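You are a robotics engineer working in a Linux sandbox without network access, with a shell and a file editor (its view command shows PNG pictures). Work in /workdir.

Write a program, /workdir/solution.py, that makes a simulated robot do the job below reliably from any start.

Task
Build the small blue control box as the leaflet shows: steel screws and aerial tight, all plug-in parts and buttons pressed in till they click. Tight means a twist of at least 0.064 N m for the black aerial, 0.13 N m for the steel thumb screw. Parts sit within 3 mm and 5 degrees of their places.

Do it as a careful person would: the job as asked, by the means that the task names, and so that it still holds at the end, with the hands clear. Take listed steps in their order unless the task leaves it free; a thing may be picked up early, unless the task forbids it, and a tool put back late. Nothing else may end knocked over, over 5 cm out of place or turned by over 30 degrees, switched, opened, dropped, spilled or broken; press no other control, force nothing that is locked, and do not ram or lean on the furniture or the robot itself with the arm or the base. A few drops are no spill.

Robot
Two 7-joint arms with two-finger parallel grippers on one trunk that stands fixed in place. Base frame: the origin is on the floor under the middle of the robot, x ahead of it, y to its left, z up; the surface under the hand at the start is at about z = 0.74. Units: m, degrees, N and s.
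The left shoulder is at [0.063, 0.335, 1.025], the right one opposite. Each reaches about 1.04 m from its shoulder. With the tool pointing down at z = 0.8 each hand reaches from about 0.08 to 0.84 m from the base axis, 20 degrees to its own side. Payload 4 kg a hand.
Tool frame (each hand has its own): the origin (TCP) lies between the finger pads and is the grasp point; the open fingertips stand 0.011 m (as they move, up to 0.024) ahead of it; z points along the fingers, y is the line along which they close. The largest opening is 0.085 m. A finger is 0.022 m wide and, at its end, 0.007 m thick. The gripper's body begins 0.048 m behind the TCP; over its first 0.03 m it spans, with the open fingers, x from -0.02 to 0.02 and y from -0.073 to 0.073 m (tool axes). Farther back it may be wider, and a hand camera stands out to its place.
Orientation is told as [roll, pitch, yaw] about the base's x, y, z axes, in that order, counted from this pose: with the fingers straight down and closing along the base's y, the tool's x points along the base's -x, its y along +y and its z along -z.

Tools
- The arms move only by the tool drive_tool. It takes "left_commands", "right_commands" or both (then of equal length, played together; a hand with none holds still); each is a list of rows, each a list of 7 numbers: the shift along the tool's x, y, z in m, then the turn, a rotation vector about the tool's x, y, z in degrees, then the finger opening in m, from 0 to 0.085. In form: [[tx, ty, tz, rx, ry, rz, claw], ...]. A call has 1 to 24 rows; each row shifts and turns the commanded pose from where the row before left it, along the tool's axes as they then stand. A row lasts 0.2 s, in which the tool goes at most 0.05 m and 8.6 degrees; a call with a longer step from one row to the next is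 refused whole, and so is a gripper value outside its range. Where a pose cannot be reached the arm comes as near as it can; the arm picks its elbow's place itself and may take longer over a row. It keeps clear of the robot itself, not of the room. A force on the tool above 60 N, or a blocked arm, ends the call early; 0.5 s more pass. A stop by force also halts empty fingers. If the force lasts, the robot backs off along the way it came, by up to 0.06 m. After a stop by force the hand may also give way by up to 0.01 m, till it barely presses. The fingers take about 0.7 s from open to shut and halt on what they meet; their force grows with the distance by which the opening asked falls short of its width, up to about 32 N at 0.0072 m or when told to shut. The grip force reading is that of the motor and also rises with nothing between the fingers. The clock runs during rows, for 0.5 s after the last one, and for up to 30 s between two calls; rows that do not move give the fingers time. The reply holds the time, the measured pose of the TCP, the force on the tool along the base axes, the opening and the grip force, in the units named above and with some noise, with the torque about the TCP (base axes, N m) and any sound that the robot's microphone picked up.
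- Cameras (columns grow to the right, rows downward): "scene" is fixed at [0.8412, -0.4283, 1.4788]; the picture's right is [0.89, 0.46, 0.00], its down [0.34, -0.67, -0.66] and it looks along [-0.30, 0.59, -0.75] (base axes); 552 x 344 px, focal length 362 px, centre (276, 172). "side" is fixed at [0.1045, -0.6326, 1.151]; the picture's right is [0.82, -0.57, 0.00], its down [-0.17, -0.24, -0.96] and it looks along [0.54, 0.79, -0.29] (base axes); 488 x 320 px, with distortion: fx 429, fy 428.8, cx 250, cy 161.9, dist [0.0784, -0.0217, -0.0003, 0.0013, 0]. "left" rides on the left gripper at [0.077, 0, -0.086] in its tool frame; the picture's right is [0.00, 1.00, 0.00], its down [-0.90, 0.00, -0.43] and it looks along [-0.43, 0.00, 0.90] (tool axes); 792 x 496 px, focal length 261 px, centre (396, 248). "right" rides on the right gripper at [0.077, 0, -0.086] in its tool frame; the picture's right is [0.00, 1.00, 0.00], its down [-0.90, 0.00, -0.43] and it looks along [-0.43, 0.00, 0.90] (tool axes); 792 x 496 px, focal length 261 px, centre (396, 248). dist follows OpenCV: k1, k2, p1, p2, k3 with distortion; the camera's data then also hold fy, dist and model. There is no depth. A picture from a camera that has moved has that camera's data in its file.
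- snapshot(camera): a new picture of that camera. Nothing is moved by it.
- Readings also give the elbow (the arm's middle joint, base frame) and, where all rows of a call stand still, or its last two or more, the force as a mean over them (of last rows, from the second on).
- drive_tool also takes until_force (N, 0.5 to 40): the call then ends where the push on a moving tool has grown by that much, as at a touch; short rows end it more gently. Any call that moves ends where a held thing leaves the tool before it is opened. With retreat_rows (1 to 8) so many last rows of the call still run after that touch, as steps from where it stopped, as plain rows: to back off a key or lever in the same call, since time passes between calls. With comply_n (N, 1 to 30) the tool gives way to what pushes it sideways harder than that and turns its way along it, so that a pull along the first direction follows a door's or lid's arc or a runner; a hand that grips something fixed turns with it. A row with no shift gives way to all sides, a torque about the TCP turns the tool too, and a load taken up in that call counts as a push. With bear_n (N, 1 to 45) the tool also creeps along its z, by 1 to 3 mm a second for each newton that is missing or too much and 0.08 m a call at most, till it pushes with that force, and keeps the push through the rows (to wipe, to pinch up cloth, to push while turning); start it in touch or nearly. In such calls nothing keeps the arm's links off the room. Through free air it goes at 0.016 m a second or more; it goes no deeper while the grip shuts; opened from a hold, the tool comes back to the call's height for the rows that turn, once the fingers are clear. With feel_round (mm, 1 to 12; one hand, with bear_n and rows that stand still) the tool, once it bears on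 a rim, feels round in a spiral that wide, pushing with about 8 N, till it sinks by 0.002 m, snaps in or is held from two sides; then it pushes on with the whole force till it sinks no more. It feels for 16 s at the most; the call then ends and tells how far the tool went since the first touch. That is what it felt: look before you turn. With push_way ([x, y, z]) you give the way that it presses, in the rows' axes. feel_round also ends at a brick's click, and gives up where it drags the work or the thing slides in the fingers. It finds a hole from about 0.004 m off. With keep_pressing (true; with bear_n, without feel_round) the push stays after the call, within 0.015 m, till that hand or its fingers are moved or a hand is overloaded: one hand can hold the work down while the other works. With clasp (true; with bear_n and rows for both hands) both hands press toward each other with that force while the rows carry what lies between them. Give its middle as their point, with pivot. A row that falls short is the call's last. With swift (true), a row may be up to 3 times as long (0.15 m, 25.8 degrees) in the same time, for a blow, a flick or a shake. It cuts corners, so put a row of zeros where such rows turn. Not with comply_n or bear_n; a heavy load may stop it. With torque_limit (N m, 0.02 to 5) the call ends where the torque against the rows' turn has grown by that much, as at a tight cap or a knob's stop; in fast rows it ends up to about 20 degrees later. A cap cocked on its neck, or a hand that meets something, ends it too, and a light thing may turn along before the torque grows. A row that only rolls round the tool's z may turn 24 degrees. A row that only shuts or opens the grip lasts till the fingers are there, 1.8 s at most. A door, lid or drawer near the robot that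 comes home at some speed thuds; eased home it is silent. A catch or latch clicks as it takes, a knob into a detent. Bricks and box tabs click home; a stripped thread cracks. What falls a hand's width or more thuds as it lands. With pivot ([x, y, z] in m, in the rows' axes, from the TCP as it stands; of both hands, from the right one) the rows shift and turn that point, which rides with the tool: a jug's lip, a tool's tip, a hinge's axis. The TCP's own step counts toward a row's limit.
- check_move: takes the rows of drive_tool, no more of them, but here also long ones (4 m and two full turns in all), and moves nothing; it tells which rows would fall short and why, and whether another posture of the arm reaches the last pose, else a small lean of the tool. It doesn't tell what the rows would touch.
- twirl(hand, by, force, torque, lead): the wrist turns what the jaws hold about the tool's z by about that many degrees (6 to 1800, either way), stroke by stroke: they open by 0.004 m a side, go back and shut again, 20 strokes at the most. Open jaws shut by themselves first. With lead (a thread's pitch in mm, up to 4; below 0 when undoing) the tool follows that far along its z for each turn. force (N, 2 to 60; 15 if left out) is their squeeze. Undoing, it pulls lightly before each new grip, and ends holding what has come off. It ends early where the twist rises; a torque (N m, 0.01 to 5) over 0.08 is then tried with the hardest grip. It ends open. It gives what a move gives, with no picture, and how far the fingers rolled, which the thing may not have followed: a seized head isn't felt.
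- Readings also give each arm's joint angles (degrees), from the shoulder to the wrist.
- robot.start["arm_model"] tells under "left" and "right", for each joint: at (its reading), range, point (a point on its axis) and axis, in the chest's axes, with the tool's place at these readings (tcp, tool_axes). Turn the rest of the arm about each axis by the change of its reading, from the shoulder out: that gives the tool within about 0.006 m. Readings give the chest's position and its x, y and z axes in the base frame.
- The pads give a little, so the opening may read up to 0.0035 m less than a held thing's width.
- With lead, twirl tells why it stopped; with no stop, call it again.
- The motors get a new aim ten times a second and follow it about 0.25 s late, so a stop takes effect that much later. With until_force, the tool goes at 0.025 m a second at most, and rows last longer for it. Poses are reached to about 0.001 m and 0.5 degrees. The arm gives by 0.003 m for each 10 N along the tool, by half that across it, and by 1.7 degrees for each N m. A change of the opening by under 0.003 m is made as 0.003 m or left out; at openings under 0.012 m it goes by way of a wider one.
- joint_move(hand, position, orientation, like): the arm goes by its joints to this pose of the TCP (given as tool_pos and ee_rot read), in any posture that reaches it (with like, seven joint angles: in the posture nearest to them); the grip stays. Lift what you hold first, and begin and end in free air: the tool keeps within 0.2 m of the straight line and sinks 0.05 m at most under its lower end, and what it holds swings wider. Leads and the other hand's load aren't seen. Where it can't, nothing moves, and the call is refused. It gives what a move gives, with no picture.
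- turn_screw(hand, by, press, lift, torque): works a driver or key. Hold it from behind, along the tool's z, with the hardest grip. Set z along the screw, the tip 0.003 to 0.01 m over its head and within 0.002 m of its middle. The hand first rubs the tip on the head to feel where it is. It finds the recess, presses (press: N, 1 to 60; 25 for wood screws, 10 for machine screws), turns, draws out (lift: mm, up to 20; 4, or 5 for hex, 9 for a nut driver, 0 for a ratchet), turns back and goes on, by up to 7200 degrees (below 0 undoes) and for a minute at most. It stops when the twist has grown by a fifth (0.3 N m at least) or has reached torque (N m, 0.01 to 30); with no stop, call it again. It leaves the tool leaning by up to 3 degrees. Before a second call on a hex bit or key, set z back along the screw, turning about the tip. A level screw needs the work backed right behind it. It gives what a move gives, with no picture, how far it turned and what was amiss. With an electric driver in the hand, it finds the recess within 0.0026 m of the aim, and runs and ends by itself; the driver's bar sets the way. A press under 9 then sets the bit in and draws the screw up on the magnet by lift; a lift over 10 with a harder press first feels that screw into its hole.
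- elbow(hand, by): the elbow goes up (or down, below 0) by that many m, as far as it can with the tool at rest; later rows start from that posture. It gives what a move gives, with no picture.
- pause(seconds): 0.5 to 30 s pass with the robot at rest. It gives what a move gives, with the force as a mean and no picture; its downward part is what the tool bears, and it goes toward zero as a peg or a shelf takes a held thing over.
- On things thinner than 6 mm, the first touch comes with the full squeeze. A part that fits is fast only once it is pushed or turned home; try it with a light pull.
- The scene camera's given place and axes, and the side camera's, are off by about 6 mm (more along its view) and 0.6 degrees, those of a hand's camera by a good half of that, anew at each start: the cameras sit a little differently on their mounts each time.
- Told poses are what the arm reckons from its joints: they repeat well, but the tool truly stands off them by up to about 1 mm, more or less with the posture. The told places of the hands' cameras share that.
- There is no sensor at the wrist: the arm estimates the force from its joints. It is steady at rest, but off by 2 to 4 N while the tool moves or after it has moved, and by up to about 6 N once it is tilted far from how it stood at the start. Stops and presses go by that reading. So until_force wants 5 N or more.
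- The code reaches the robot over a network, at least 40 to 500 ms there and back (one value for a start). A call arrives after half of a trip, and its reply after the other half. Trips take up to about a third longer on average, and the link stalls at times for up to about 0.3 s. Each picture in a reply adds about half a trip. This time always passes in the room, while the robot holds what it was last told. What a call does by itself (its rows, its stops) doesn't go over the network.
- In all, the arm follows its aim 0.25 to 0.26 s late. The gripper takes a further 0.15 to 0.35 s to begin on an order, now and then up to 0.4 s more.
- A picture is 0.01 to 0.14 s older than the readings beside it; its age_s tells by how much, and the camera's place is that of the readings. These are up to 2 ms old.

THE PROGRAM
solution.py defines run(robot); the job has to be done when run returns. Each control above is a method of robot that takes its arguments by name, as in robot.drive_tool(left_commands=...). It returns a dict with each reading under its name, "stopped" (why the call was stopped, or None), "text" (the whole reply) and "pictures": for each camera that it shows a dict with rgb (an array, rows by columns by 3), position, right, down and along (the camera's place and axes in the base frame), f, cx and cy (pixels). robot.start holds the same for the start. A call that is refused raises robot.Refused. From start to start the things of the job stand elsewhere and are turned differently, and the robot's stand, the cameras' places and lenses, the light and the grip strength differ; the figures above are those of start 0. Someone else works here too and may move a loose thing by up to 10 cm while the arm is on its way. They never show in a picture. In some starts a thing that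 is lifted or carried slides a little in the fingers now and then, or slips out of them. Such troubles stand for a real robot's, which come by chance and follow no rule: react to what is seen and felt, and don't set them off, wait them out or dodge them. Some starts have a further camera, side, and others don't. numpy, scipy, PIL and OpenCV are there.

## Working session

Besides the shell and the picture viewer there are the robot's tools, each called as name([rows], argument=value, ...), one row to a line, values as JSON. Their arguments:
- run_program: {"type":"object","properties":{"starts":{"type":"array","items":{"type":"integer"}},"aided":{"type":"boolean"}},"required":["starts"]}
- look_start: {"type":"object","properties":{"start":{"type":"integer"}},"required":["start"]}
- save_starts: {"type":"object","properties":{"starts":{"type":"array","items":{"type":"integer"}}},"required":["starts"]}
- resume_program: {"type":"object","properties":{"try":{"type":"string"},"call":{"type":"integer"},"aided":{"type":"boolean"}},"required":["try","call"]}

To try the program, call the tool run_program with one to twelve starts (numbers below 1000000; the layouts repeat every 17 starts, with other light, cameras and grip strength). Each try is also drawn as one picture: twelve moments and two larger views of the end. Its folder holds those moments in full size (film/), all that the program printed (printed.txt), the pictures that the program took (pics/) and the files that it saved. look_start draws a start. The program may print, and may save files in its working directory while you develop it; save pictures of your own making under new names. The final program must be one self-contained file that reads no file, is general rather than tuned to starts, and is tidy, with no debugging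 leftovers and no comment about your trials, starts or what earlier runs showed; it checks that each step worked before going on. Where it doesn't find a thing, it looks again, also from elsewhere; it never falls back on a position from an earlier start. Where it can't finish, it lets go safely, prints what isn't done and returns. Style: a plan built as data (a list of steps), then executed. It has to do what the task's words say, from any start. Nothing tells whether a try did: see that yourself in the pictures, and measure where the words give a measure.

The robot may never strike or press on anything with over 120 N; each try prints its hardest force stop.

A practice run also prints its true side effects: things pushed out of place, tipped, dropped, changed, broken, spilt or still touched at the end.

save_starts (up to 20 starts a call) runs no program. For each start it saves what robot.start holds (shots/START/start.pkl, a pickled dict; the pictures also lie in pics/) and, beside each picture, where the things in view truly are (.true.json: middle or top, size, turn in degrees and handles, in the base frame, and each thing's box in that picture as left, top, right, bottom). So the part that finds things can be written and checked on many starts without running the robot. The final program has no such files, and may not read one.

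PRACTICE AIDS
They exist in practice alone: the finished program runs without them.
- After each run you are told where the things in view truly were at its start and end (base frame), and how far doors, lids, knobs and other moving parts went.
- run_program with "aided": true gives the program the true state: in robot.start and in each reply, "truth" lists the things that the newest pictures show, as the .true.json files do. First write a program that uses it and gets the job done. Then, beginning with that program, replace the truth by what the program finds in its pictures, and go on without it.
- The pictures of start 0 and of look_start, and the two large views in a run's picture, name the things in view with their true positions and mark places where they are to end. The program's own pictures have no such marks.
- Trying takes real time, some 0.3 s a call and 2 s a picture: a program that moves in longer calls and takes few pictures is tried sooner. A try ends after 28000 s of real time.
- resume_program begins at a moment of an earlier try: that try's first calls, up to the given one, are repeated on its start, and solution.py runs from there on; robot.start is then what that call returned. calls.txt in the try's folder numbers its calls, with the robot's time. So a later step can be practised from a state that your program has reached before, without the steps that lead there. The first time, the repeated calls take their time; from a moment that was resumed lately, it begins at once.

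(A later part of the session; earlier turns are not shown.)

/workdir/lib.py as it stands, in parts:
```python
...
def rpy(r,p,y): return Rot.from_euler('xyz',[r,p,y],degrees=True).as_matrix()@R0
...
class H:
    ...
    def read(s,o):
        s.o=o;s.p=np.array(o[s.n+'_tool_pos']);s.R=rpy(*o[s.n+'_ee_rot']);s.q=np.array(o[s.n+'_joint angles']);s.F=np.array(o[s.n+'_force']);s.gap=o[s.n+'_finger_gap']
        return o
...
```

run_program(starts=[0], aided=true)

```text
start 0: the program crashed; ended at 7 s after 4 calls; force stops 0; side effects: none; picture: runs/003_start0/film.png
truly, at the start (base frame, m): blue control box middle [0.6, 0.059, 0.762], turned -88.0 degrees; circuit board middle [0.435, 0.255, 0.75], turned 138.0 degrees; blue box lid middle [0.622, -0.136, 0.756], turned -91.0 degrees; orange relay middle [0.408, 0.013, 0.753], turned -117.0 degrees; radio card middle [0.694, 0.285, 0.759], turned -95.0 degrees; battery pack middle [0.455, 0.112, 0.754], turned -77.0 degrees; steel thumb screw middle [0.522, 0.33, 0.752], turned -149.0 degrees; steel thumb screw middle [0.633, 0.369, 0.752], turned 15.0 degrees; marker tile middle [0.737, 0.082, 0.747], turned -90.0 degrees; green run button middle [0.515, -0.066, 0.747], turned -106.0 degrees; white home button middle [0.695, -0.023, 0.747], turned -151.0 degrees; black grip button middle [0.459, 0.172, 0.747], turned -23.0 degrees; red stop mushroom middle [0.495, 0.015, 0.754], turned -73.0 degrees; black aerial middle [0.729, 0.199, 0.791], turned -95.0 degrees; board rest middle [0.53, 0.225, 0.746], turned -90.0 degrees; small parts holder middle [0.712, 0.256, 0.751], turned -95.0 degrees
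truly, at the end (base frame, m): blue control box middle [0.6, 0.059, 0.762], turned -88.0 degrees; circuit board middle [0.435, 0.255, 0.75], turned 138.0 degrees; blue box lid middle [0.622, -0.136, 0.756], turned -91.0 degrees; orange relay middle [0.408, 0.013, 0.753], turned -117.0 degrees; radio card middle [0.694, 0.285, 0.759], turned -95.0 degrees; battery pack middle [0.455, 0.112, 0.754], turned -77.0 degrees; steel thumb screw middle [0.522, 0.33, 0.752], turned -149.0 degrees; steel thumb screw middle [0.633, 0.369, 0.752], turned 15.0 degrees; marker tile middle [0.737, 0.082, 0.747], turned -90.0 degrees; green run button middle [0.515, -0.066, 0.747], turned -106.0 degrees; white home button middle [0.695, -0.023, 0.747], turned -151.0 degrees; black grip button middle [0.459, 0.172, 0.747], turned -23.0 degrees; red stop mushroom middle [0.495, 0.015, 0.754], turned -73.0 degrees; black aerial middle [0.729, 0.199, 0.791], turned -95.0 degrees; board rest middle [0.53, 0.225, 0.746], turned -90.0 degrees; small parts holder middle [0.712, 0.256, 0.751], turned -95.0 degrees
box60 t 6.4 [0.6097 0.0425 0.8249] [  0.2   0.1 -60. ] F [ 0.5  0.7 -0.8] T [-0.07, -0.03, -0.12] gap 0.0853 0.0 q7 -132.9 None ["left joints allow a turn about the tool's z of: [350.0, -50.0]"]
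Traceback (most recent call last):
  File "solution.py", line 12, in run
    look(f'box{-y}',(0.6,0.059),y,0.825)
    ~~~~^^^^^^^^^^^^^^^^^^^^^^^^^^^^^^^^
  File "solution.py", line 9, in look
    L.goy(p,yaw,tilt,hold=2); L.brief(tag); L.snap(tag)
                                            ~~~~~~^^^^^
  File "/workdir/lib.py", line 50, in snap
    o=s.read(s.r.snapshot(camera=cam))
  File "/workdir/lib.py", line 10, in read
    s.o=o;s.p=np.array(o[s.n+'_tool_pos']);s.R=rpy(*o[s.n+'_ee_rot']);s.q=np.array(o[s.n+'_joint angles']);s.F=np.array(o[s.n+'_force']);s.gap=o[s.n+'_finger_gap']
                       ~^^^^^^^^^^^^^^^^^
KeyError: 'left_tool_pos'
```

```bash
cd /workdir && python3 - <<'E'
s=open('lib.py').read()
s=s.replace("""        o=s.read(s.r.snapshot(camera=cam))
        pic=o['pictures'][cam]
        d=dict(pic); d['tag']=tag; d['cam']=cam
        for k in o:
            if k not in('pictures','text'): d[k]=o[k]
""","""        o=s.r.snapshot(camera=cam)
        pic=o['pictures'][cam]
        d=dict(pic); d['tag']=tag; d['cam']=cam
        for oo in (s.o,o):
            for k in oo:
                if k not in('pictures','text'): d[k]=oo[k]
""")
open('lib.py','w').write(s)
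E
```

```text
(no output)
```

run_program(starts=[0], aided=true)

```text
start 0: the program ran to its end; ended at 112 s after 69 calls; force stops 0; side effects: none; picture: runs/004_start0/film.png
truly, at the start (base frame, m): blue control box middle [0.6, 0.059, 0.762], turned -88.0 degrees; circuit board middle [0.435, 0.255, 0.75], turned 138.0 degrees; blue box lid middle [0.622, -0.136, 0.756], turned -91.0 degrees; orange relay middle [0.408, 0.013, 0.753], turned -117.0 degrees; radio card middle [0.694, 0.285, 0.759], turned -95.0 degrees; battery pack middle [0.455, 0.112, 0.754], turned -77.0 degrees; steel thumb screw middle [0.522, 0.33, 0.752], turned -149.0 degrees; steel thumb screw middle [0.633, 0.369, 0.752], turned 15.0 degrees; marker tile middle [0.737, 0.082, 0.747], turned -90.0 degrees; green run button middle [0.515, -0.066, 0.747], turned -106.0 degrees; white home button middle [0.695, -0.023, 0.747], turned -151.0 degrees; black grip button middle [0.459, 0.172, 0.747], turned -23.0 degrees; red stop mushroom middle [0.495, 0.015, 0.754], turned -73.0 degrees; black aerial middle [0.729, 0.199, 0.791], turned -95.0 degrees; board rest middle [0.53, 0.225, 0.746], turned -90.0 degrees; small parts holder middle [0.712, 0.256, 0.751], turned -95.0 degrees
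truly, at the end (base frame, m): blue control box middle [0.6, 0.059, 0.762], turned -88.0 degrees; circuit board middle [0.435, 0.255, 0.75], turned 138.0 degrees; blue box lid middle [0.622, -0.136, 0.756], turned -91.0 degrees; orange relay middle [0.408, 0.013, 0.753], turned -117.0 degrees; radio card middle [0.694, 0.285, 0.759], turned -95.0 degrees; battery pack middle [0.455, 0.112, 0.754], turned -77.0 degrees; steel thumb screw middle [0.522, 0.33, 0.752], turned -149.0 degrees; steel thumb screw middle [0.633, 0.369, 0.752], turned 15.0 degrees; marker tile middle [0.737, 0.082, 0.747], turned -90.0 degrees; green run button middle [0.515, -0.066, 0.747], turned -106.0 degrees; white home button middle [0.695, -0.023, 0.747], turned -151.0 degrees; black grip button middle [0.459, 0.172, 0.747], turned -23.0 degrees; red stop mushroom middle [0.495, 0.015, 0.754], turned -73.0 degrees; black aerial middle [0.729, 0.199, 0.791], turned -95.0 degrees; control box leaflet middle [0.888, 0.062, 0.873], turned -87.0 degrees; marker plate middle [0.495, -0.502, 0.774], turned -90.0 degrees
ne ["left joints allow a turn about the tool's z of: [350.0, -20.0]", 'hardest press of base, trunk or arm so far: 65 N', 'stops so far: 1']
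 t 94.8 [0.9075 0.1827 0.9974] [ 36.5 -51.8 -43.3] F [-0.1  0.8 -2.7] T [-0.21, -0.29, -0.17] gap 0.0853 0.1 q7 120.7 None ["left joints allow a turn about the tool's z of: [50.0, -360.0]", 'hardest press of base, trunk or arm so far: 65 N', 'stops so far: 1']
 t 96.8 [0.9105 0.1017 0.9969] [ 36.5 -51.7 -43.3] F [-0.5  1.9 -1.3] T [-0.29, -0.21, -0.34] gap 0.0853 0.0 q7 126.2 None ["left joints allow a turn about the tool's z of: [50.0, -360.0]", 'hardest press of base, trunk or arm so far: 65 N', 'stops so far: 1']
 t 98.7 [0.9165 0.0219 0.9972] [ 35.8 -51.7 -42.5] F [ 0.4  0.  -2. ] T [-0.1, -0.1, -0.17] gap 0.0853 0.1 q7 134.5 None ["left joints allow a turn about the tool's z of: [40.0, -360.0]", 'hardest press of base, trunk or arm so far: 65 N', 'stops so far: 1']
 t 100.6 [ 0.9196 -0.0582  0.9976] [ 36.3 -51.8 -43.2] F [ 0.4  1.  -1.1] T [-0.12, -0.05, -0.32] gap 0.0853 0.1 q7 145.3 None ["left joints allow a turn about the tool's z of: [30.0, -330.0]", 'hardest press of base, trunk or arm so far: 65 N', 'stops so far: 1']
 t 102.6 [ 0.879  -0.0573  0.9269] [ 36.4 -51.8 -43.3] F [ 1.   1.  -2.4] T [-0.1, -0.14, -0.14] gap 0.0853 0.0 q7 119.2 None ["left joints allow a turn about the tool's z of: [50.0, -360.0]", 'hardest press of base, trunk or arm so far: 65 N', 'stops so far: 1']
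 t 104.5 [0.8754 0.0216 0.9279] [ 35.6 -51.6 -42.2] F [ 0.8  0.3 -3.8] T [-0.12, -0.43, -0.14] gap 0.0853 0.0 q7 107.2 None ["left joints allow a turn about the tool's z of: [70.0, -360.0]", 'hardest press of base, trunk or arm so far: 65 N', 'stops so far: 1']
 t 106.5 [0.871  0.1022 0.9276] [ 36.4 -51.7 -43.2] F [ 1.1  0.5 -2. ] T [-0.09, -0.01, -0.21] gap 0.0853 0.1 q7 83.7 None ["left joints allow a turn about the tool's z of: [180.0, -330.0]", 'hardest press of base, trunk or arm so far: 65 N', 'stops so far: 1']
 t 108.5 [0.8679 0.1814 0.928 ] [ 36.4 -51.7 -43.2] F [ 1.1  0.6 -3.1] T [-0.04, -0.3, -0.13] gap 0.0853 0.1 q7 72.2 None ["left joints allow a turn about the tool's z of: [170.0, -340.0]", 'hardest press of base, trunk or arm so far: 65 N', 'stops so far: 1']
 t 111.9 [ 0.8429 -0.0382  0.8764] [ 22.8 -39.9 -33.3] F [ 0.5  0.4 -0.8] T [-0.06, 0.06, -0.11] gap 0.0853 0.0 q7 138.1 None ["left joints allow a turn about the tool's z of: [40.0, -360.0]", 'hardest press of base, trunk or arm so far: 65 N', 'stops so far: 1']
```

```bash
cd /workdir; cut -c1-260 runs/004_start0/printed.txt
```

```text
box60 t 6.1 [0.6108 0.0411 0.8259] [ -0.1  -0.2 -59.9] F [ 0.2  0.8 -0.6] T [-0.05, 0.04, -0.05] gap 0.0853 0.1 q7 -132.8 None ["left joints allow a turn about the tool's z of: [350.0, -50.0]"]
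box130 t 9.3 [0.5873 0.0447 0.8251] [ 1.000e-01 -1.000e-01 -1.299e+02] F [ 0.9  0.7 -1.8] T [-0.01, -0.02, -0.07] gap 0.0853 0.0 q7 -71.6 None ["left joints allow a turn about the tool's z of: [290.0, -130.0]"]
box200 t 12.6 [0.5817 0.0656 0.8246] [-1.0e-01  1.0e-01  1.6e+02] F [ 1.  -0.3 -0.7] T [0.2, 0.06, 0.0] gap 0.0853 0.0 q7 -10.5 None ["left joints allow a turn about the tool's z of: [220.0, -200.0]"]
box270 t 15.8 [0.5995 0.0793 0.8242] [-0.2  0.  90.2] F [ 0.6 -0.2 -2.4] T [0.09, 0.06, 0.03] gap 0.0853 0.0 q7 51.5 None ["left joints allow a turn about the tool's z of: [140.0, -270.0]"]
lid270 t 18.5 [ 0.6216 -0.1163  0.8156] [ 0.3 -0.1 89.8] F [-0.6  1.  -1.3] T [0.01, -0.01, -0.11] gap 0.0853 0.2 q7 48.4 None ["left joints allow a turn about the tool's z of: [130.0, -230.0]"]
lid200 t 21.7 [ 0.6032 -0.129   0.8147] [1.000e-01 1.000e-01 1.601e+02] F [-0.3  0.8 -1.1] T [0.04, -0.05, 0.01] gap 0.0853 0.0 q7 -23.1 None ["left joints allow a turn about the tool's z of: [200.0, -160.0]"]
lid130 t 25.1 [ 0.6083 -0.1511  0.8148] [ 2.000e-01  1.000e-01 -1.302e+02] F [ 0.5  1.3 -1.6] T [-0.07, 0.14, -0.09] gap 0.0853 0.0 q7 -91.1 None ["left joints allow a turn about the tool's z of: [260.0, -80.0]"]
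lid70 t 27.3 [ 0.6102 -0.1501  0.8145] [ 3.000e-01  1.000e-01 -1.227e+02] F [ 0.7  0.4 -1.2] T [-0.06, 0.07, -0.07] gap 0.0853 0.0 q7 -98.4 None ['left hand out of reach, approached as far as the arm can: row 2 (row 2: joint 4 at its end (1 is at the shoulder)
board42 t 32.7 [0.4491 0.2422 0.8011] [ -0.1   0.5 -42.1] F [ 0.6 -0.7 -1.8] T [0.17, 0.03, -0.03] gap 0.0853 0.0 q7 -140.1 None ["left joints allow a turn about the tool's z of: [360.0, -90.0]"]
board132 t 36.5 [0.422  0.2399 0.7997] [-1.00e-01  3.00e-01 -1.32e+02] F [ 0.7 -0.1 -0.6] T [0.21, 0.0, -0.04] gap 0.0853 0.2 q7 -76.5 None ["left joints allow a turn about the tool's z of: [310.0, -180.0]"]
board222 t 40.4 [0.4201 0.2685 0.7997] [  0.    0.  137.7] F [ 0.3 -0.6 -0.6] T [0.19, -0.03, -0.03] gap 0.0853 0.0 q7 -6.1 None ["left joints allow a turn about the tool's z of: [210.0, -270.0]"]
board312 t 42.8 [0.4284 0.261  0.8083] [ -1.5   0.4 125. ] F [ 1.5  1.  -1. ] T [-0.12, 0.18, 0.03] gap 0.0853 0.0 q7 5.0 stopped in row 3 (left hand): the arm was blocked (upper arm on something outside); the commanded pose is now the measured one ["left join
relay300 t 46.1 [0.4394 0.0477 0.7995] [-0.1 -0.1 60.1] F [-0.2  0.3 -2.2] T [0.07, 0.03, -0.12] gap 0.0853 0.2 q7 41.6 None ["left joints allow a turn about the tool's z of: [150.0, -310.0]", 'hardest press of base, trunk or arm so far: 65 N', 'stops so far: 
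relay210 t 49.9 [0.413  0.0398 0.7997] [ 2.0e-01 -1.0e-01  1.5e+02] F [-0.2  2.2 -0.9] T [-0.11, 0.01, -0.12] gap 0.0853 0.0 q7 -35.0 None ["left joints allow a turn about the tool's z of: [240.0, -220.0]", 'hardest press of base, trunk or arm so far: 65 N', '
relay117 t 53.8 [0.4207 0.012  0.8001] [  -0.2    0.  -117. ] F [-0.7 -0.1 -0.9] T [0.06, -0.13, -0.05] gap 0.0853 0.0 q7 -107.9 None ["left joints allow a turn about the tool's z of: [330.0, -120.0]", 'hardest press of base, trunk or arm so far: 65 N', 'stops
batt77 t 56.4 [0.46   0.1105 0.8001] [  0.1   0.  -77.2] F [ 2.   0.6 -0.5] T [-0.07, 0.17, -0.1] gap 0.0853 0.1 q7 -127.3 None ["left joints allow a turn about the tool's z of: [360.0, -100.0]", 'hardest press of base, trunk or arm so far: 65 N', 'stops so fa
batt167 t 60.3 [0.4353 0.1255 0.8   ] [ 1.000e-01  3.000e-01 -1.667e+02] F [ 1.1  0.5 -1.1] T [0.03, 0.18, 0.01] gap 0.0853 0.0 q7 -60.2 None ["left joints allow a turn about the tool's z of: [280.0, -190.0]", 'hardest press of base, trunk or arm so far: 65 N'
batt257 t 64.1 [0.4503 0.1499 0.7996] [ 3.00e-01 -1.00e-01  1.03e+02] F [ 0.5  0.3 -1.4] T [0.07, -0.01, -0.03] gap 0.0853 0.1 q7 13.4 None ["left joints allow a turn about the tool's z of: [180.0, -290.0]", 'hardest press of base, trunk or arm so far: 65 N', 
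holder185 t 68.6 [0.6805 0.2525 0.8604] [-2.000e-01  1.000e-01  1.751e+02] F [ 0.8  1.9 -1.3] T [-0.2, 0.12, -0.02] gap 0.0853 0.0 q7 -15.8 None ["left joints allow a turn about the tool's z of: [210.0, -190.0]", 'hardest press of base, trunk or arm so far: 65
holder95 t 72.4 [0.6972 0.2297 0.8606] [  0.1  -0.1 -94.9] F [-0.2 -0.1 -1.3] T [0.22, -0.1, -0.05] gap 0.0853 0.1 q7 -97.6 None ["left joints allow a turn about the tool's z of: [290.0, -90.0]", 'hardest press of base, trunk or arm so far: 65 N', 'stops so fa
holder30 t 75.7 [0.7177 0.2402 0.8594] [ -0.1   0.1 -30.4] F [ 1.   0.6 -0.7] T [-0.04, 0.14, 0.07] gap 0.0853 0.1 q7 -155.5 None ["left joints allow a turn about the tool's z of: [350.0, -20.0]", 'hardest press of base, trunk or arm so far: 65 N', 'stops so f
 t 94.8 [0.9075 0.1827 0.9974] [ 36.5 -51.8 -43.3] F [-0.1  0.8 -2.7] T [-0.21, -0.29, -0.17] gap 0.0853 0.1 q7 120.7 None ["left joints allow a turn about the tool's z of: [50.0, -360.0]", 'hardest press of base, trunk or arm so far: 65 N', 'stops so far: 1']
 t 96.8 [0.9105 0.1017 0.9969] [ 36.5 -51.7 -43.3] F [-0.5  1.9 -1.3] T [-0.29, -0.21, -0.34] gap 0.0853 0.0 q7 126.2 None ["left joints allow a turn about the tool's z of: [50.0, -360.0]", 'hardest press of base, trunk or arm so far: 65 N', 'stops so far: 1']
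 t 98.7 [0.9165 0.0219 0.9972] [ 35.8 -51.7 -42.5] F [ 0.4  0.  -2. ] T [-0.1, -0.1, -0.17] gap 0.0853 0.1 q7 134.5 None ["left joints allow a turn about the tool's z of: [40.0, -360.0]", 'hardest press of base, trunk or arm so far: 65 N', 'stops so far: 1']
 t 100.6 [ 0.9196 -0.0582  0.9976] [ 36.3 -51.8 -43.2] F [ 0.4  1.  -1.1] T [-0.12, -0.05, -0.32] gap 0.0853 0.1 q7 145.3 None ["left joints allow a turn about the tool's z of: [30.0, -330.0]", 'hardest press of base, trunk or arm so far: 65 N', 'stops so far:
 t 102.6 [ 0.879  -0.0573  0.9269] [ 36.4 -51.8 -43.3] F [ 1.   1.  -2.4] T [-0.1, -0.14, -0.14] gap 0.0853 0.0 q7 119.2 None ["left joints allow a turn about the tool's z of: [50.0, -360.0]", 'hardest press of base, trunk or arm so far: 65 N', 'stops so far: 
 t 104.5 [0.8754 0.0216 0.9279] [ 35.6 -51.6 -42.2] F [ 0.8  0.3 -3.8] T [-0.12, -0.43, -0.14] gap 0.0853 0.0 q7 107.2 None ["left joints allow a turn about the tool's z of: [70.0, -360.0]", 'hardest press of base, trunk or arm so far: 65 N', 'stops so far: 1'
 t 106.5 [0.871  0.1022 0.9276] [ 36.4 -51.7 -43.2] F [ 1.1  0.5 -2. ] T [-0.09, -0.01, -0.21] gap 0.0853 0.1 q7 83.7 None ["left joints allow a turn about the tool's z of: [180.0, -330.0]", 'hardest press of base, trunk or arm so far: 65 N', 'stops so far: 1'
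 t 108.5 [0.8679 0.1814 0.928 ] [ 36.4 -51.7 -43.2] F [ 1.1  0.6 -3.1] T [-0.04, -0.3, -0.13] gap 0.0853 0.1 q7 72.2 None ["left joints allow a turn about the tool's z of: [170.0, -340.0]", 'hardest press of base, trunk or arm so far: 65 N', 'stops so far: 1']
 t 111.9 [ 0.8429 -0.0382  0.8764] [ 22.8 -39.9 -33.3] F [ 0.5  0.4 -0.8] T [-0.06, 0.06, -0.11] gap 0.0853 0.0 q7 138.1 None ["left joints allow a turn about the tool's z of: [40.0, -360.0]", 'hardest press of base, trunk or arm so far: 65 N', 'stops so far: 
```

```bash
cd /workdir && cat > tools/mont.py <<'E'
import sys,pickle,numpy as np,cv2
# usage: mont.py out cols scale x0,y0,x1,y1 files...
out,cols,sc=sys.argv[1],int(sys.argv[2]),float(sys.argv[3]); x0,y0,x1,y1=map(int,sys.argv[4].split(','))
import os
ims=[]
for f in sys.argv[5:]:
    im=pickle.load(open(f,'rb'))['rgb'][:,:,::-1] if f.endswith('.pkl') else cv2.imread(f)
    im=im[y0:y1,x0:x1]
    g=float(os.environ.get('G',1))
    if g!=1: im=(255*(im/255.)**g).astype(np.uint8)
    if os.environ.get('ROT'): im=im[::-1,::-1]
    im=cv2.resize(np.ascontiguousarray(im),None,fx=sc,fy=sc,interpolation=cv2.INTER_CUBIC if sc>1 else cv2.INTER_AREA)
    cv2.putText(im,'/'.join(f.split('/')[-3::2])[:-4],(3,12),0,0.4,(0,255,255),1)
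    ims.append(im)
h=max(i.shape[0] for i in ims);w=max(i.shape[1] for i in ims)
W=np.zeros((h*((len(ims)+cols-1)//cols),w*cols,3),np.uint8)
for i,im in enumerate(ims): W[h*(i//cols):h*(i//cols)+im.shape[0],w*(i%cols):w*(i%cols)+im.shape[1]]=im
cv2.imwrite(out,W)
E
S=runs/004_start0/snaps; ls $S; ROT=1 G=0.8 python3 tools/mont.py view/a.png 2 1.4 120,0,680,380 $S/leaf0.12_0.12.pkl $S/leaf0.12_0.04.pkl $S/leaf0.12_-0.04.pkl $S/leaf0.12_-0.12.pkl;  G=0.7 python3 tools/mont.py view/b.png 2 1 0,0,792,496 $S/box*.pkl
```

```text
batt167.pkl
batt257.pkl
batt77.pkl
board132.pkl
board222.pkl
board312.pkl
board42.pkl
box130.pkl
box200.pkl
box270.pkl
box60.pkl
holder185.pkl
holder30.pkl
holder95.pkl
leaf0.04_-0.04.pkl
leaf0.04_-0.12.pkl
leaf0.04_0.04.pkl
leaf0.04_0.12.pkl
leaf0.12_-0.04.pkl
leaf0.12_-0.12.pkl
leaf0.12_0.04.pkl
leaf0.12_0.12.pkl
leaf_above.pkl
lid130.pkl
lid200.pkl
lid270.pkl
lid70.pkl
relay117.pkl
relay210.pkl
relay300.pkl
```

View /workdir/view/a.png

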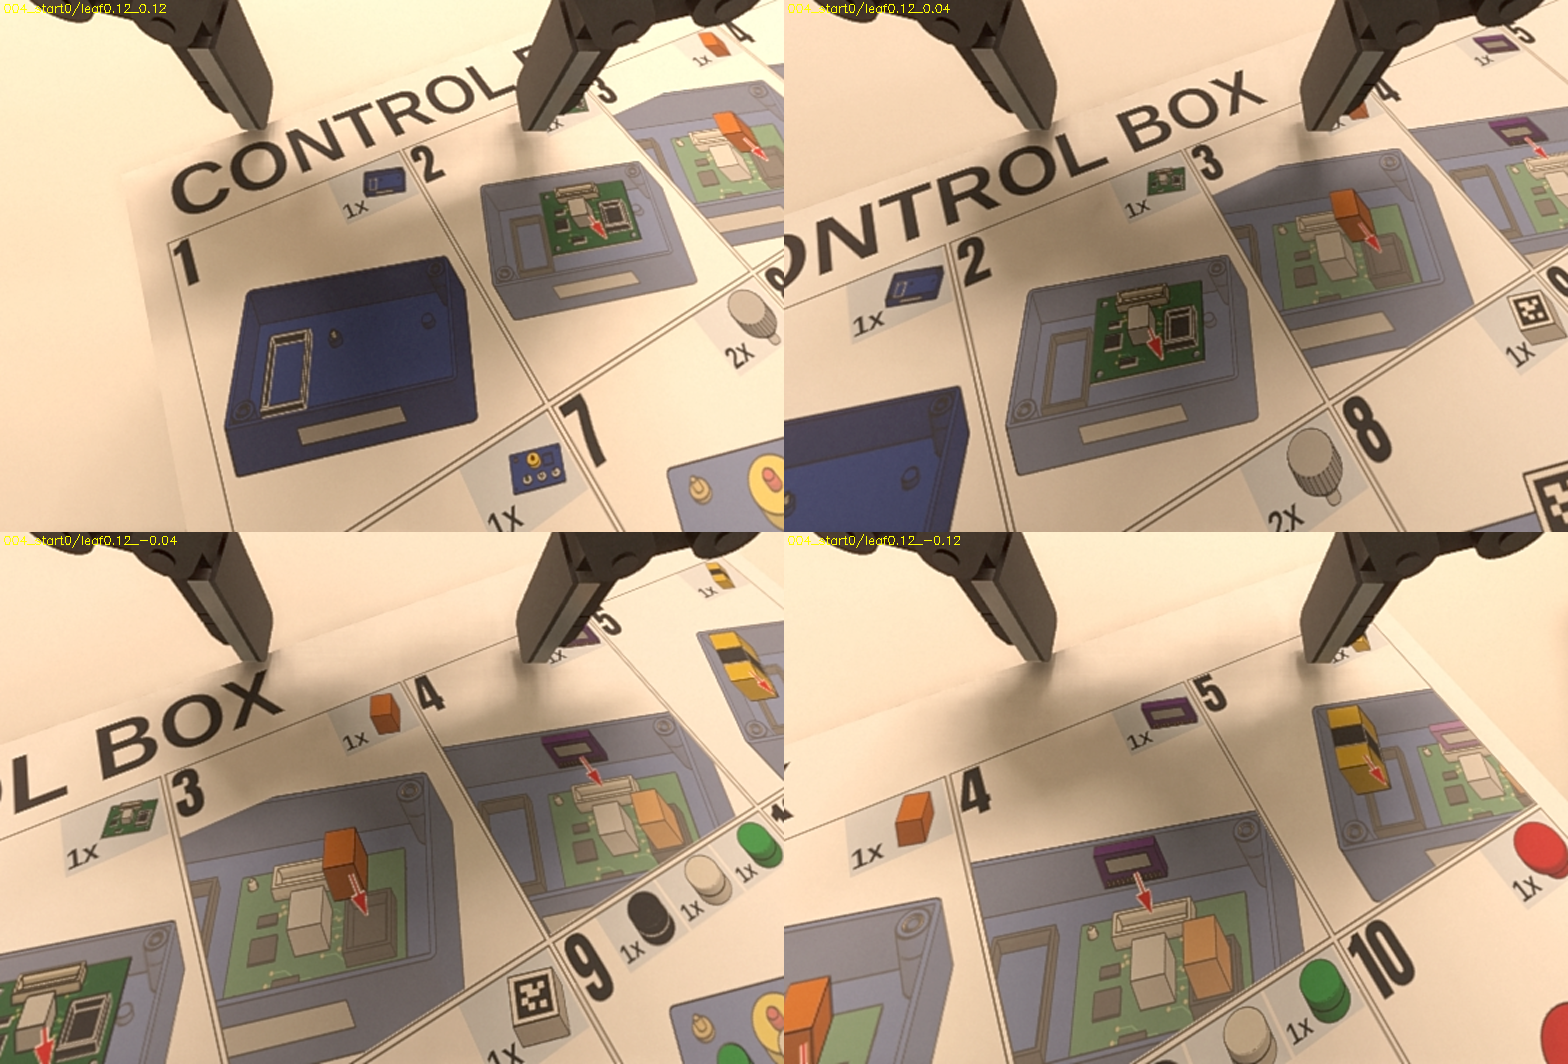

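View /workdir/view/b.png

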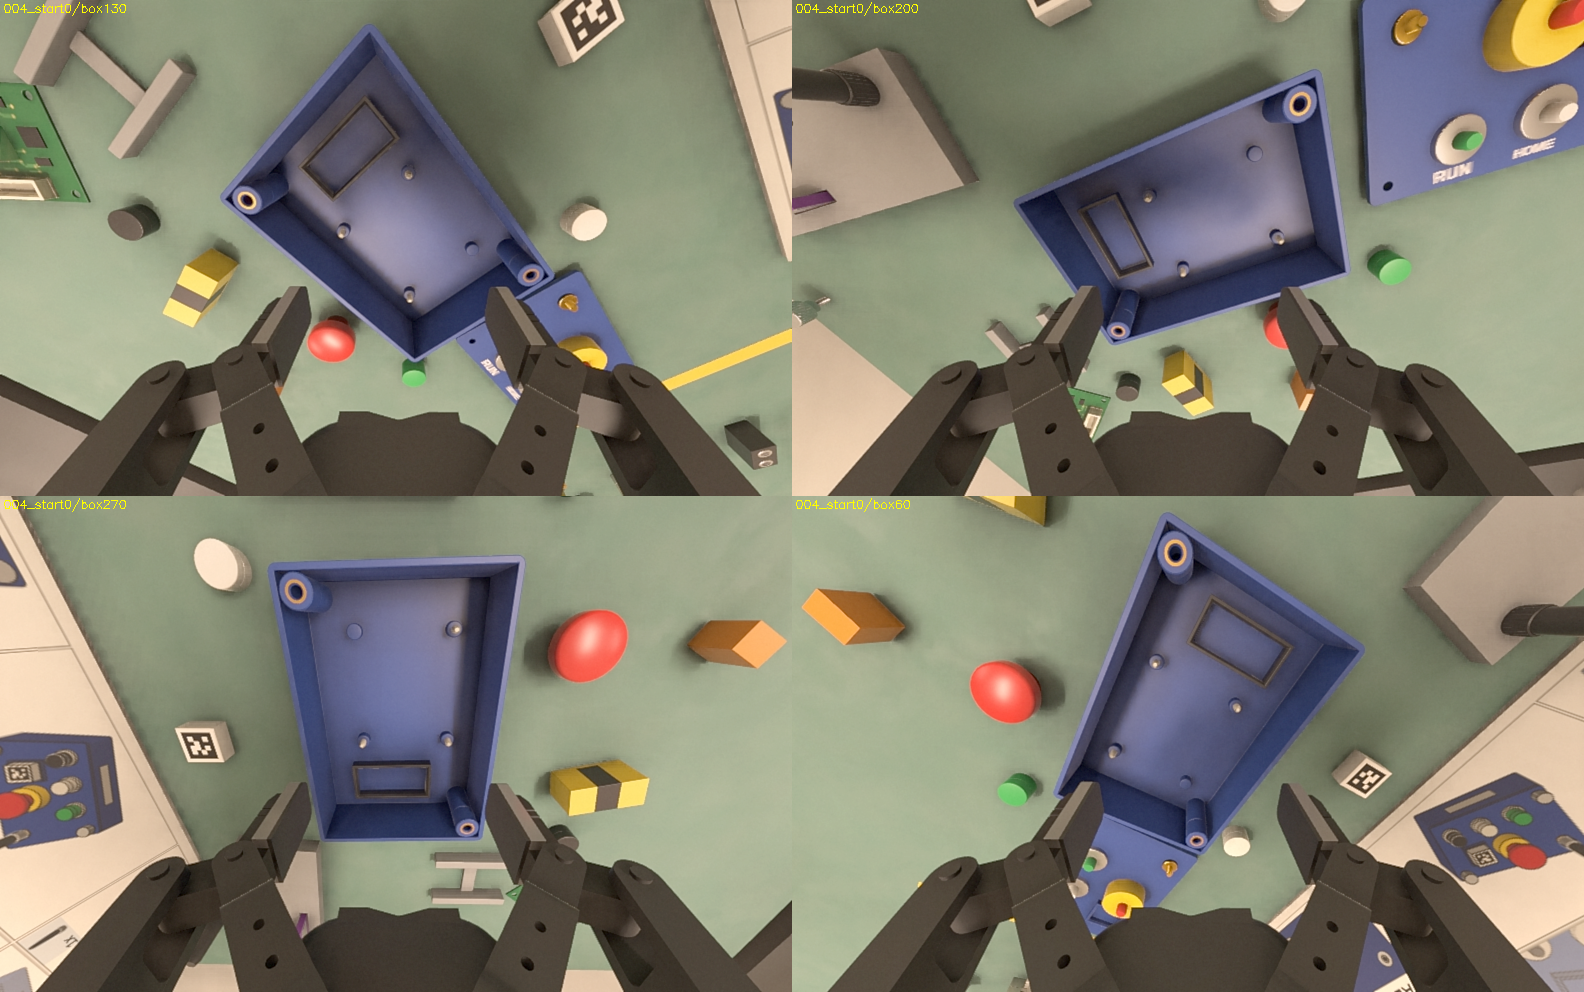

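```bash
cd /workdir && S=runs/004_start0/snaps; ROT=1 G=0.9 python3 tools/mont.py view/a.png 2 1.4 120,0,680,330 $S/leaf0.04_0.12.pkl $S/leaf0.04_0.04.pkl $S/leaf0.04_-0.12.pkl $S/leaf_above.pkl;  G=0.8 python3 tools/mont.py view/b.png 2 2 200,30,600,310 $S/board42.pkl $S/board132.pkl $S/board222.pkl $S/board312.pkl;  G=0.8 python3 tools/mont.py view/c.png 2 1.6 150,30,640,350 $S/lid270.pkl $S/lid200.pkl $S/holder185.pkl $S/holder95.pkl
```

```text
(no output)
```

View /workdir/view/a.png

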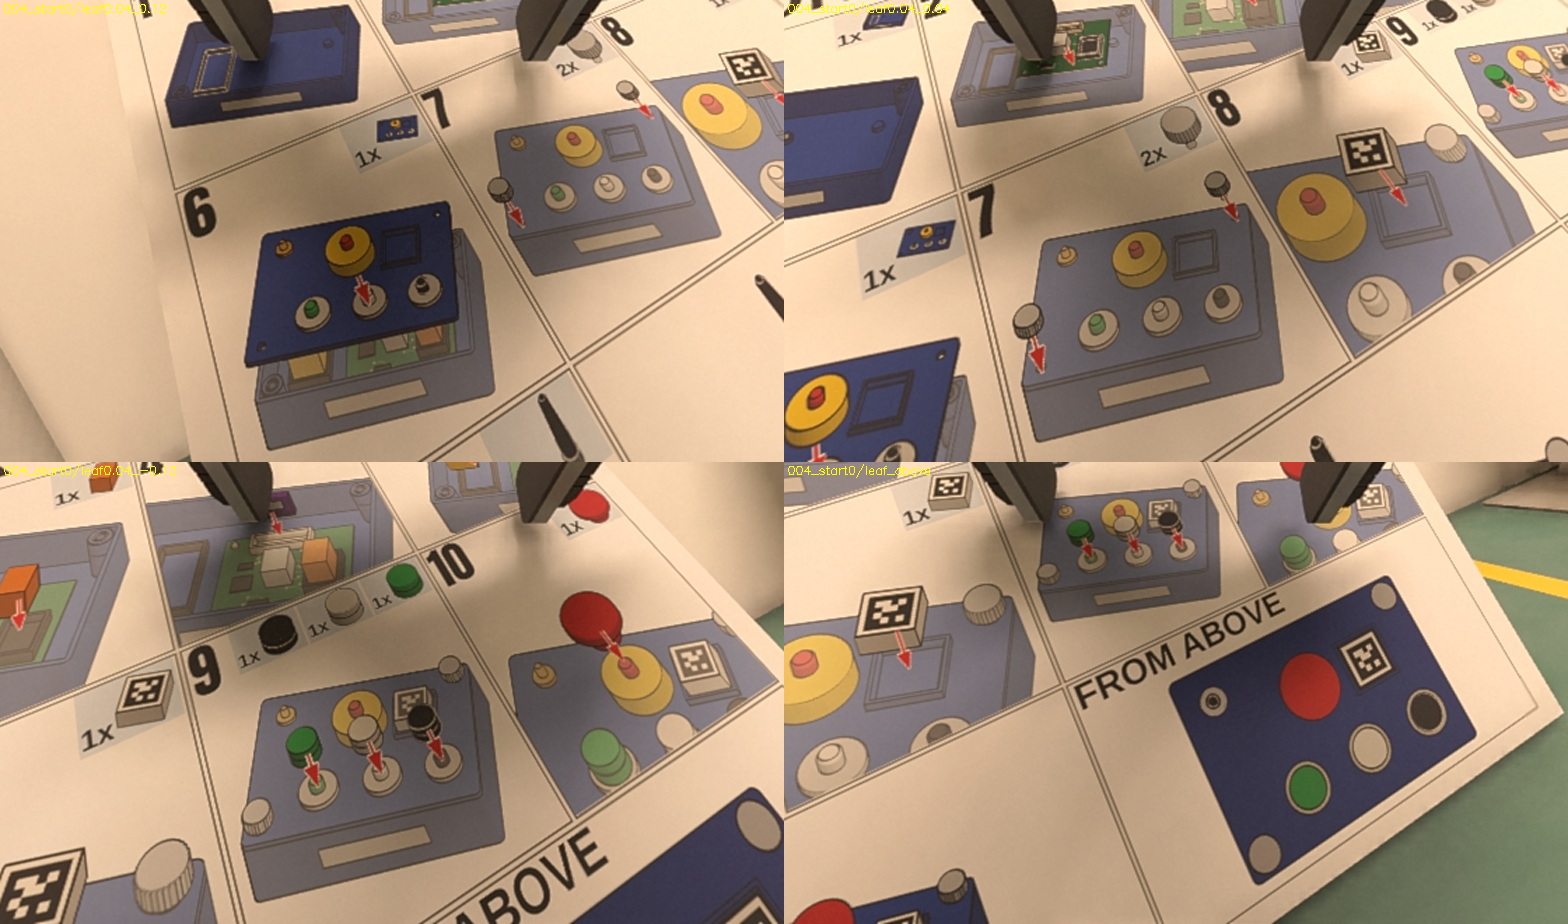

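View /workdir/view/b.png

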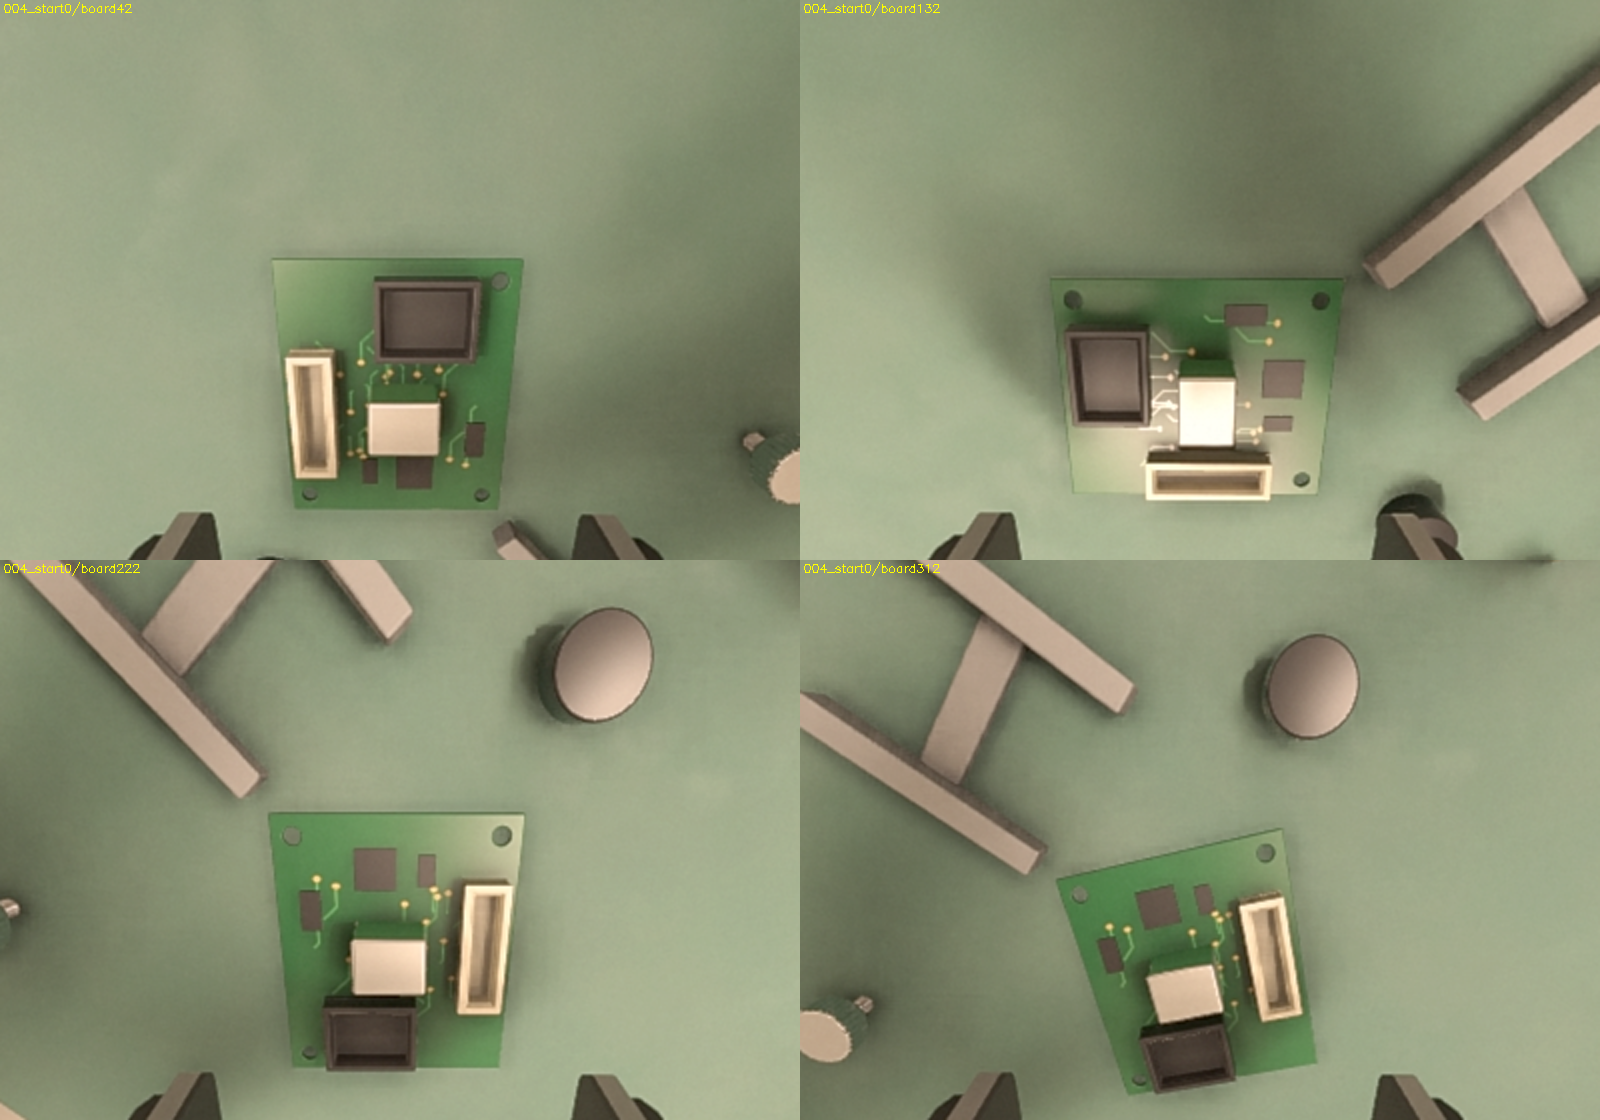

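View /workdir/view/c.png

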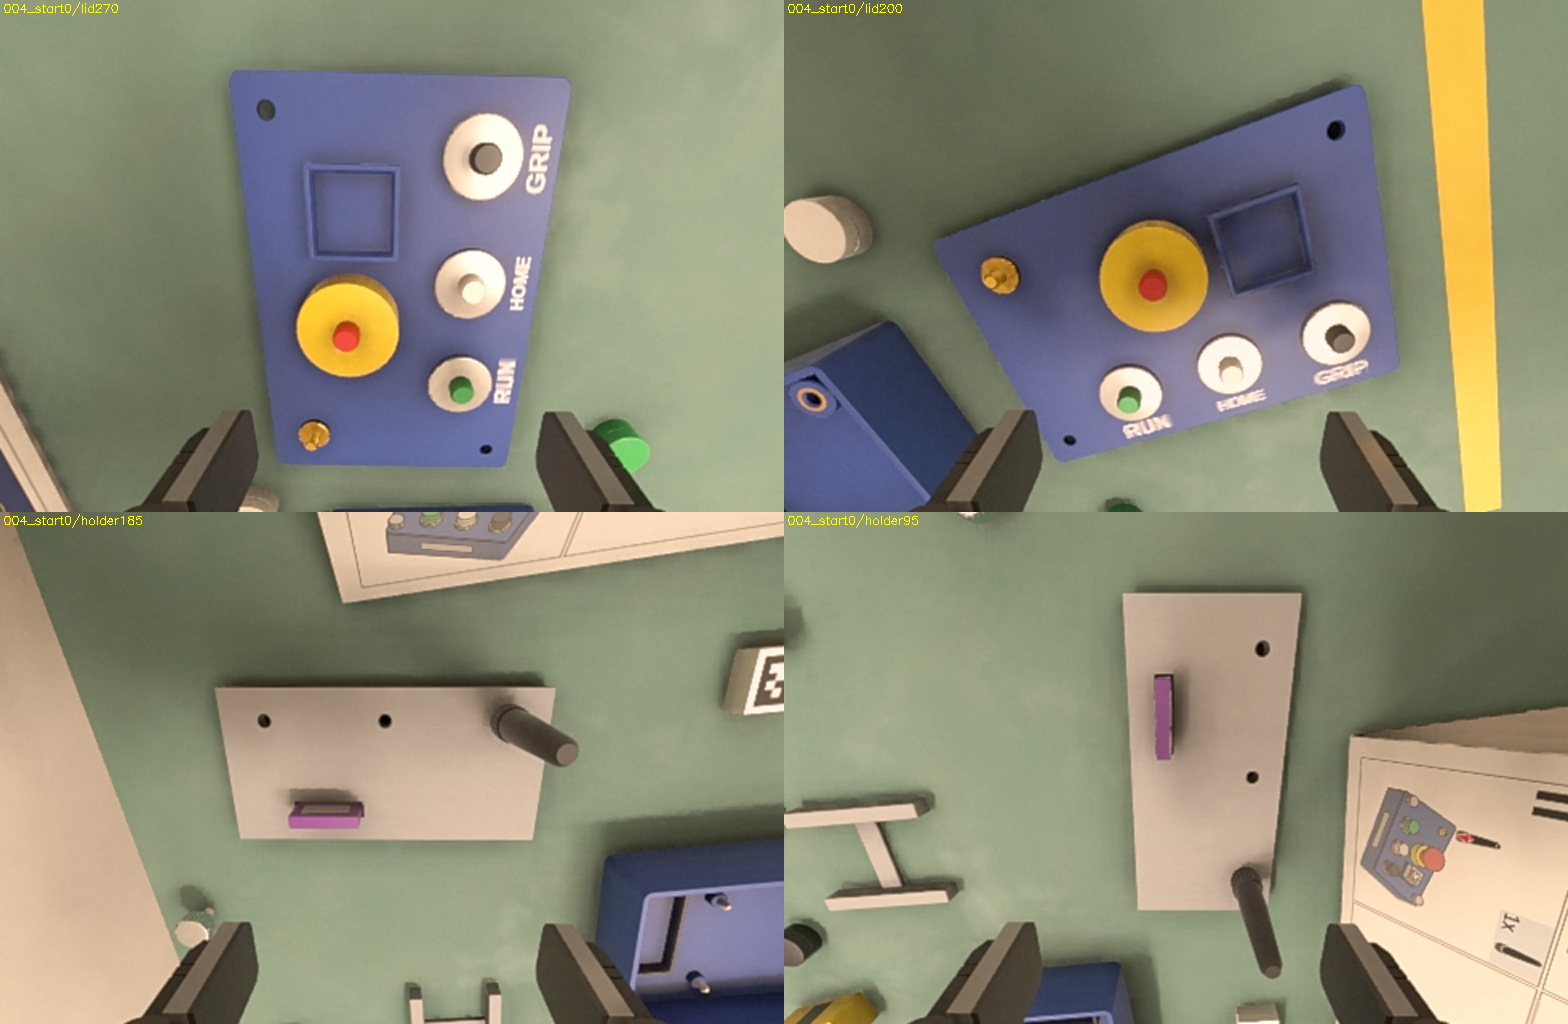

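```bash
cd /workdir && cat > tools/ba.py <<'E'
import sys,glob,pickle,numpy as np,cv2
from scipy.optimize import least_squares
from scipy.spatial.transform import Rotation as Rot
def load(files): return [pickle.load(open(f,'rb')) for f in files]
def camR(p):
    R=np.stack([p['right'],p['down'],p['along']],1); u,_,v=np.linalg.svd(R); return u@v
def pose(p,d):
    R=camR(p); return R@Rot.from_rotvec(d[3:6]).as_matrix(), p['position']+R@d[:3]
def rays(p,uv,d):
    R,t=pose(p,d); f=p['f']*(1+(d[6] if len(d)>6 else 0))
    r=np.c_[(uv-[p['cx']-.5,p['cy']-.5])/f,np.ones(len(uv))]@R.T
    return r/np.linalg.norm(r,axis=1)[:,None],t
def matches(P):
    sift=cv2.SIFT_create(3000,contrastThreshold=0.02,enable_precise_upscale=True); K=[]
    for p in P:
        g=cv2.cvtColor(p['rgb'],cv2.COLOR_RGB2GRAY); m=np.full(g.shape,255,np.uint8); m[275:]=0
        k,d=sift.detectAndCompute(g,m); K.append((np.array([x.pt for x in k]),d))
    M=[]
    for i in range(len(P)):
        for j in range(i):
            if K[i][1] is None or K[j][1] is None or len(K[j][1])<3: continue
            mm=[a for a,b in cv2.BFMatcher().knnMatch(K[i][1],K[j][1],k=2) if a.distance<0.75*b.distance]
            if len(mm)<5: continue
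            a=K[i][0][[m.queryIdx for m in mm]];b=K[j][0][[m.trainIdx for m in mm]]
            e,dep=err(P[i],P[j],a,b,np.zeros(6)); ok=(abs(e)<25)&(dep>0.05)&(dep<0.5)
            if ok.sum()>4: M.append((i,j,a[ok],b[ok]))
    return M
def err(p,q,a,b,d):
    ra,ta=rays(p,a,d);rb,tb=rays(q,b,d); n=np.cross(ra,rb); nn=np.linalg.norm(n,axis=1)+1e-9
    dep=np.einsum('ij,ij->i',np.cross(tb-ta,rb),n)/nn**2
    return (n@(tb-ta))/nn/np.maximum(abs(dep),0.05)*261,dep
if __name__=='__main__':
    P=load(sorted(glob.glob(sys.argv[1]))); M=matches(P); print(len(M),sum(len(m[2]) for m in M))
    for nd in (6,7):
        f=lambda d:np.concatenate([err(P[i],P[j],a,b,d)[0] for i,j,a,b in M])
        d=np.zeros(nd)
        for sc in (3,0.7): r=least_squares(f,d,loss='cauchy',f_scale=sc,x_scale=0.003); d=r.x
        print((d[:3]*1e3).round(2),np.degrees(d[3:6]).round(3),d[6:],np.median(abs(f(d))), np.sqrt(np.diag(np.linalg.inv(r.jac.T@r.jac)))*1e3)
E
python3 tools/ba.py 'runs/004_start0/snaps/*.pkl'; python3 - <<'E'
import pickle,numpy as np,sys
sys.path.insert(0,'/workdir');sys.path.insert(0,'/workdir/tools')
from lib import *; from ba import camR
for h in('left','right'):
    A=[];B=[]
    for s in range(17):
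        d=pickle.load(open(f'/workdir/shots/{s}/start.pkl','rb'));p=d['pictures'][h]
        R=rpy(*d[h+'_ee_rot']); A.append(R.T@(p['position']-d[h+'_tool_pos'])); B.append((R.T@camR(p)).ravel())
    print(np.mean(A,0),np.std(A,0),np.mean(B,0).round(4),np.std(B,0).round(4))
E
```

```text
71 1499
[-0.66  1.54 -3.53] [ 0.021 -0.192 -0.197] [] 0.4706740313303246 [0.18562596 0.29259838 0.31614434 1.39114835 0.88614965 0.59264568]
[-0.66  1.37 -3.71] [-0.017 -0.19  -0.192] [0.00202292] 0.4759243741512078 [0.18596247 0.40474431 0.43102179 1.75132017 0.8863472  0.60961334
 3.31271965]
[ 0.0768557   0.00018307 -0.08626713] [0.00030969 0.00029578 0.00013833] [ 4.000e-04 -9.028e-01 -4.300e-01  1.000e+00  2.000e-04  5.000e-04
 -3.000e-04 -4.300e-01  9.028e-01] [0.001  0.0005 0.001  0.     0.0009 0.0011 0.0011 0.001  0.0005]
[ 0.07667045  0.00026501 -0.08608031] [0.00052648 0.00044166 0.00016992] [ 3.000e-04 -9.026e-01 -4.306e-01  1.000e+00  2.000e-04  4.000e-04
 -3.000e-04 -4.306e-01  9.026e-01] [0.001  0.0003 0.0007 0.     0.001  0.0009 0.0008 0.0007 0.0003]
```

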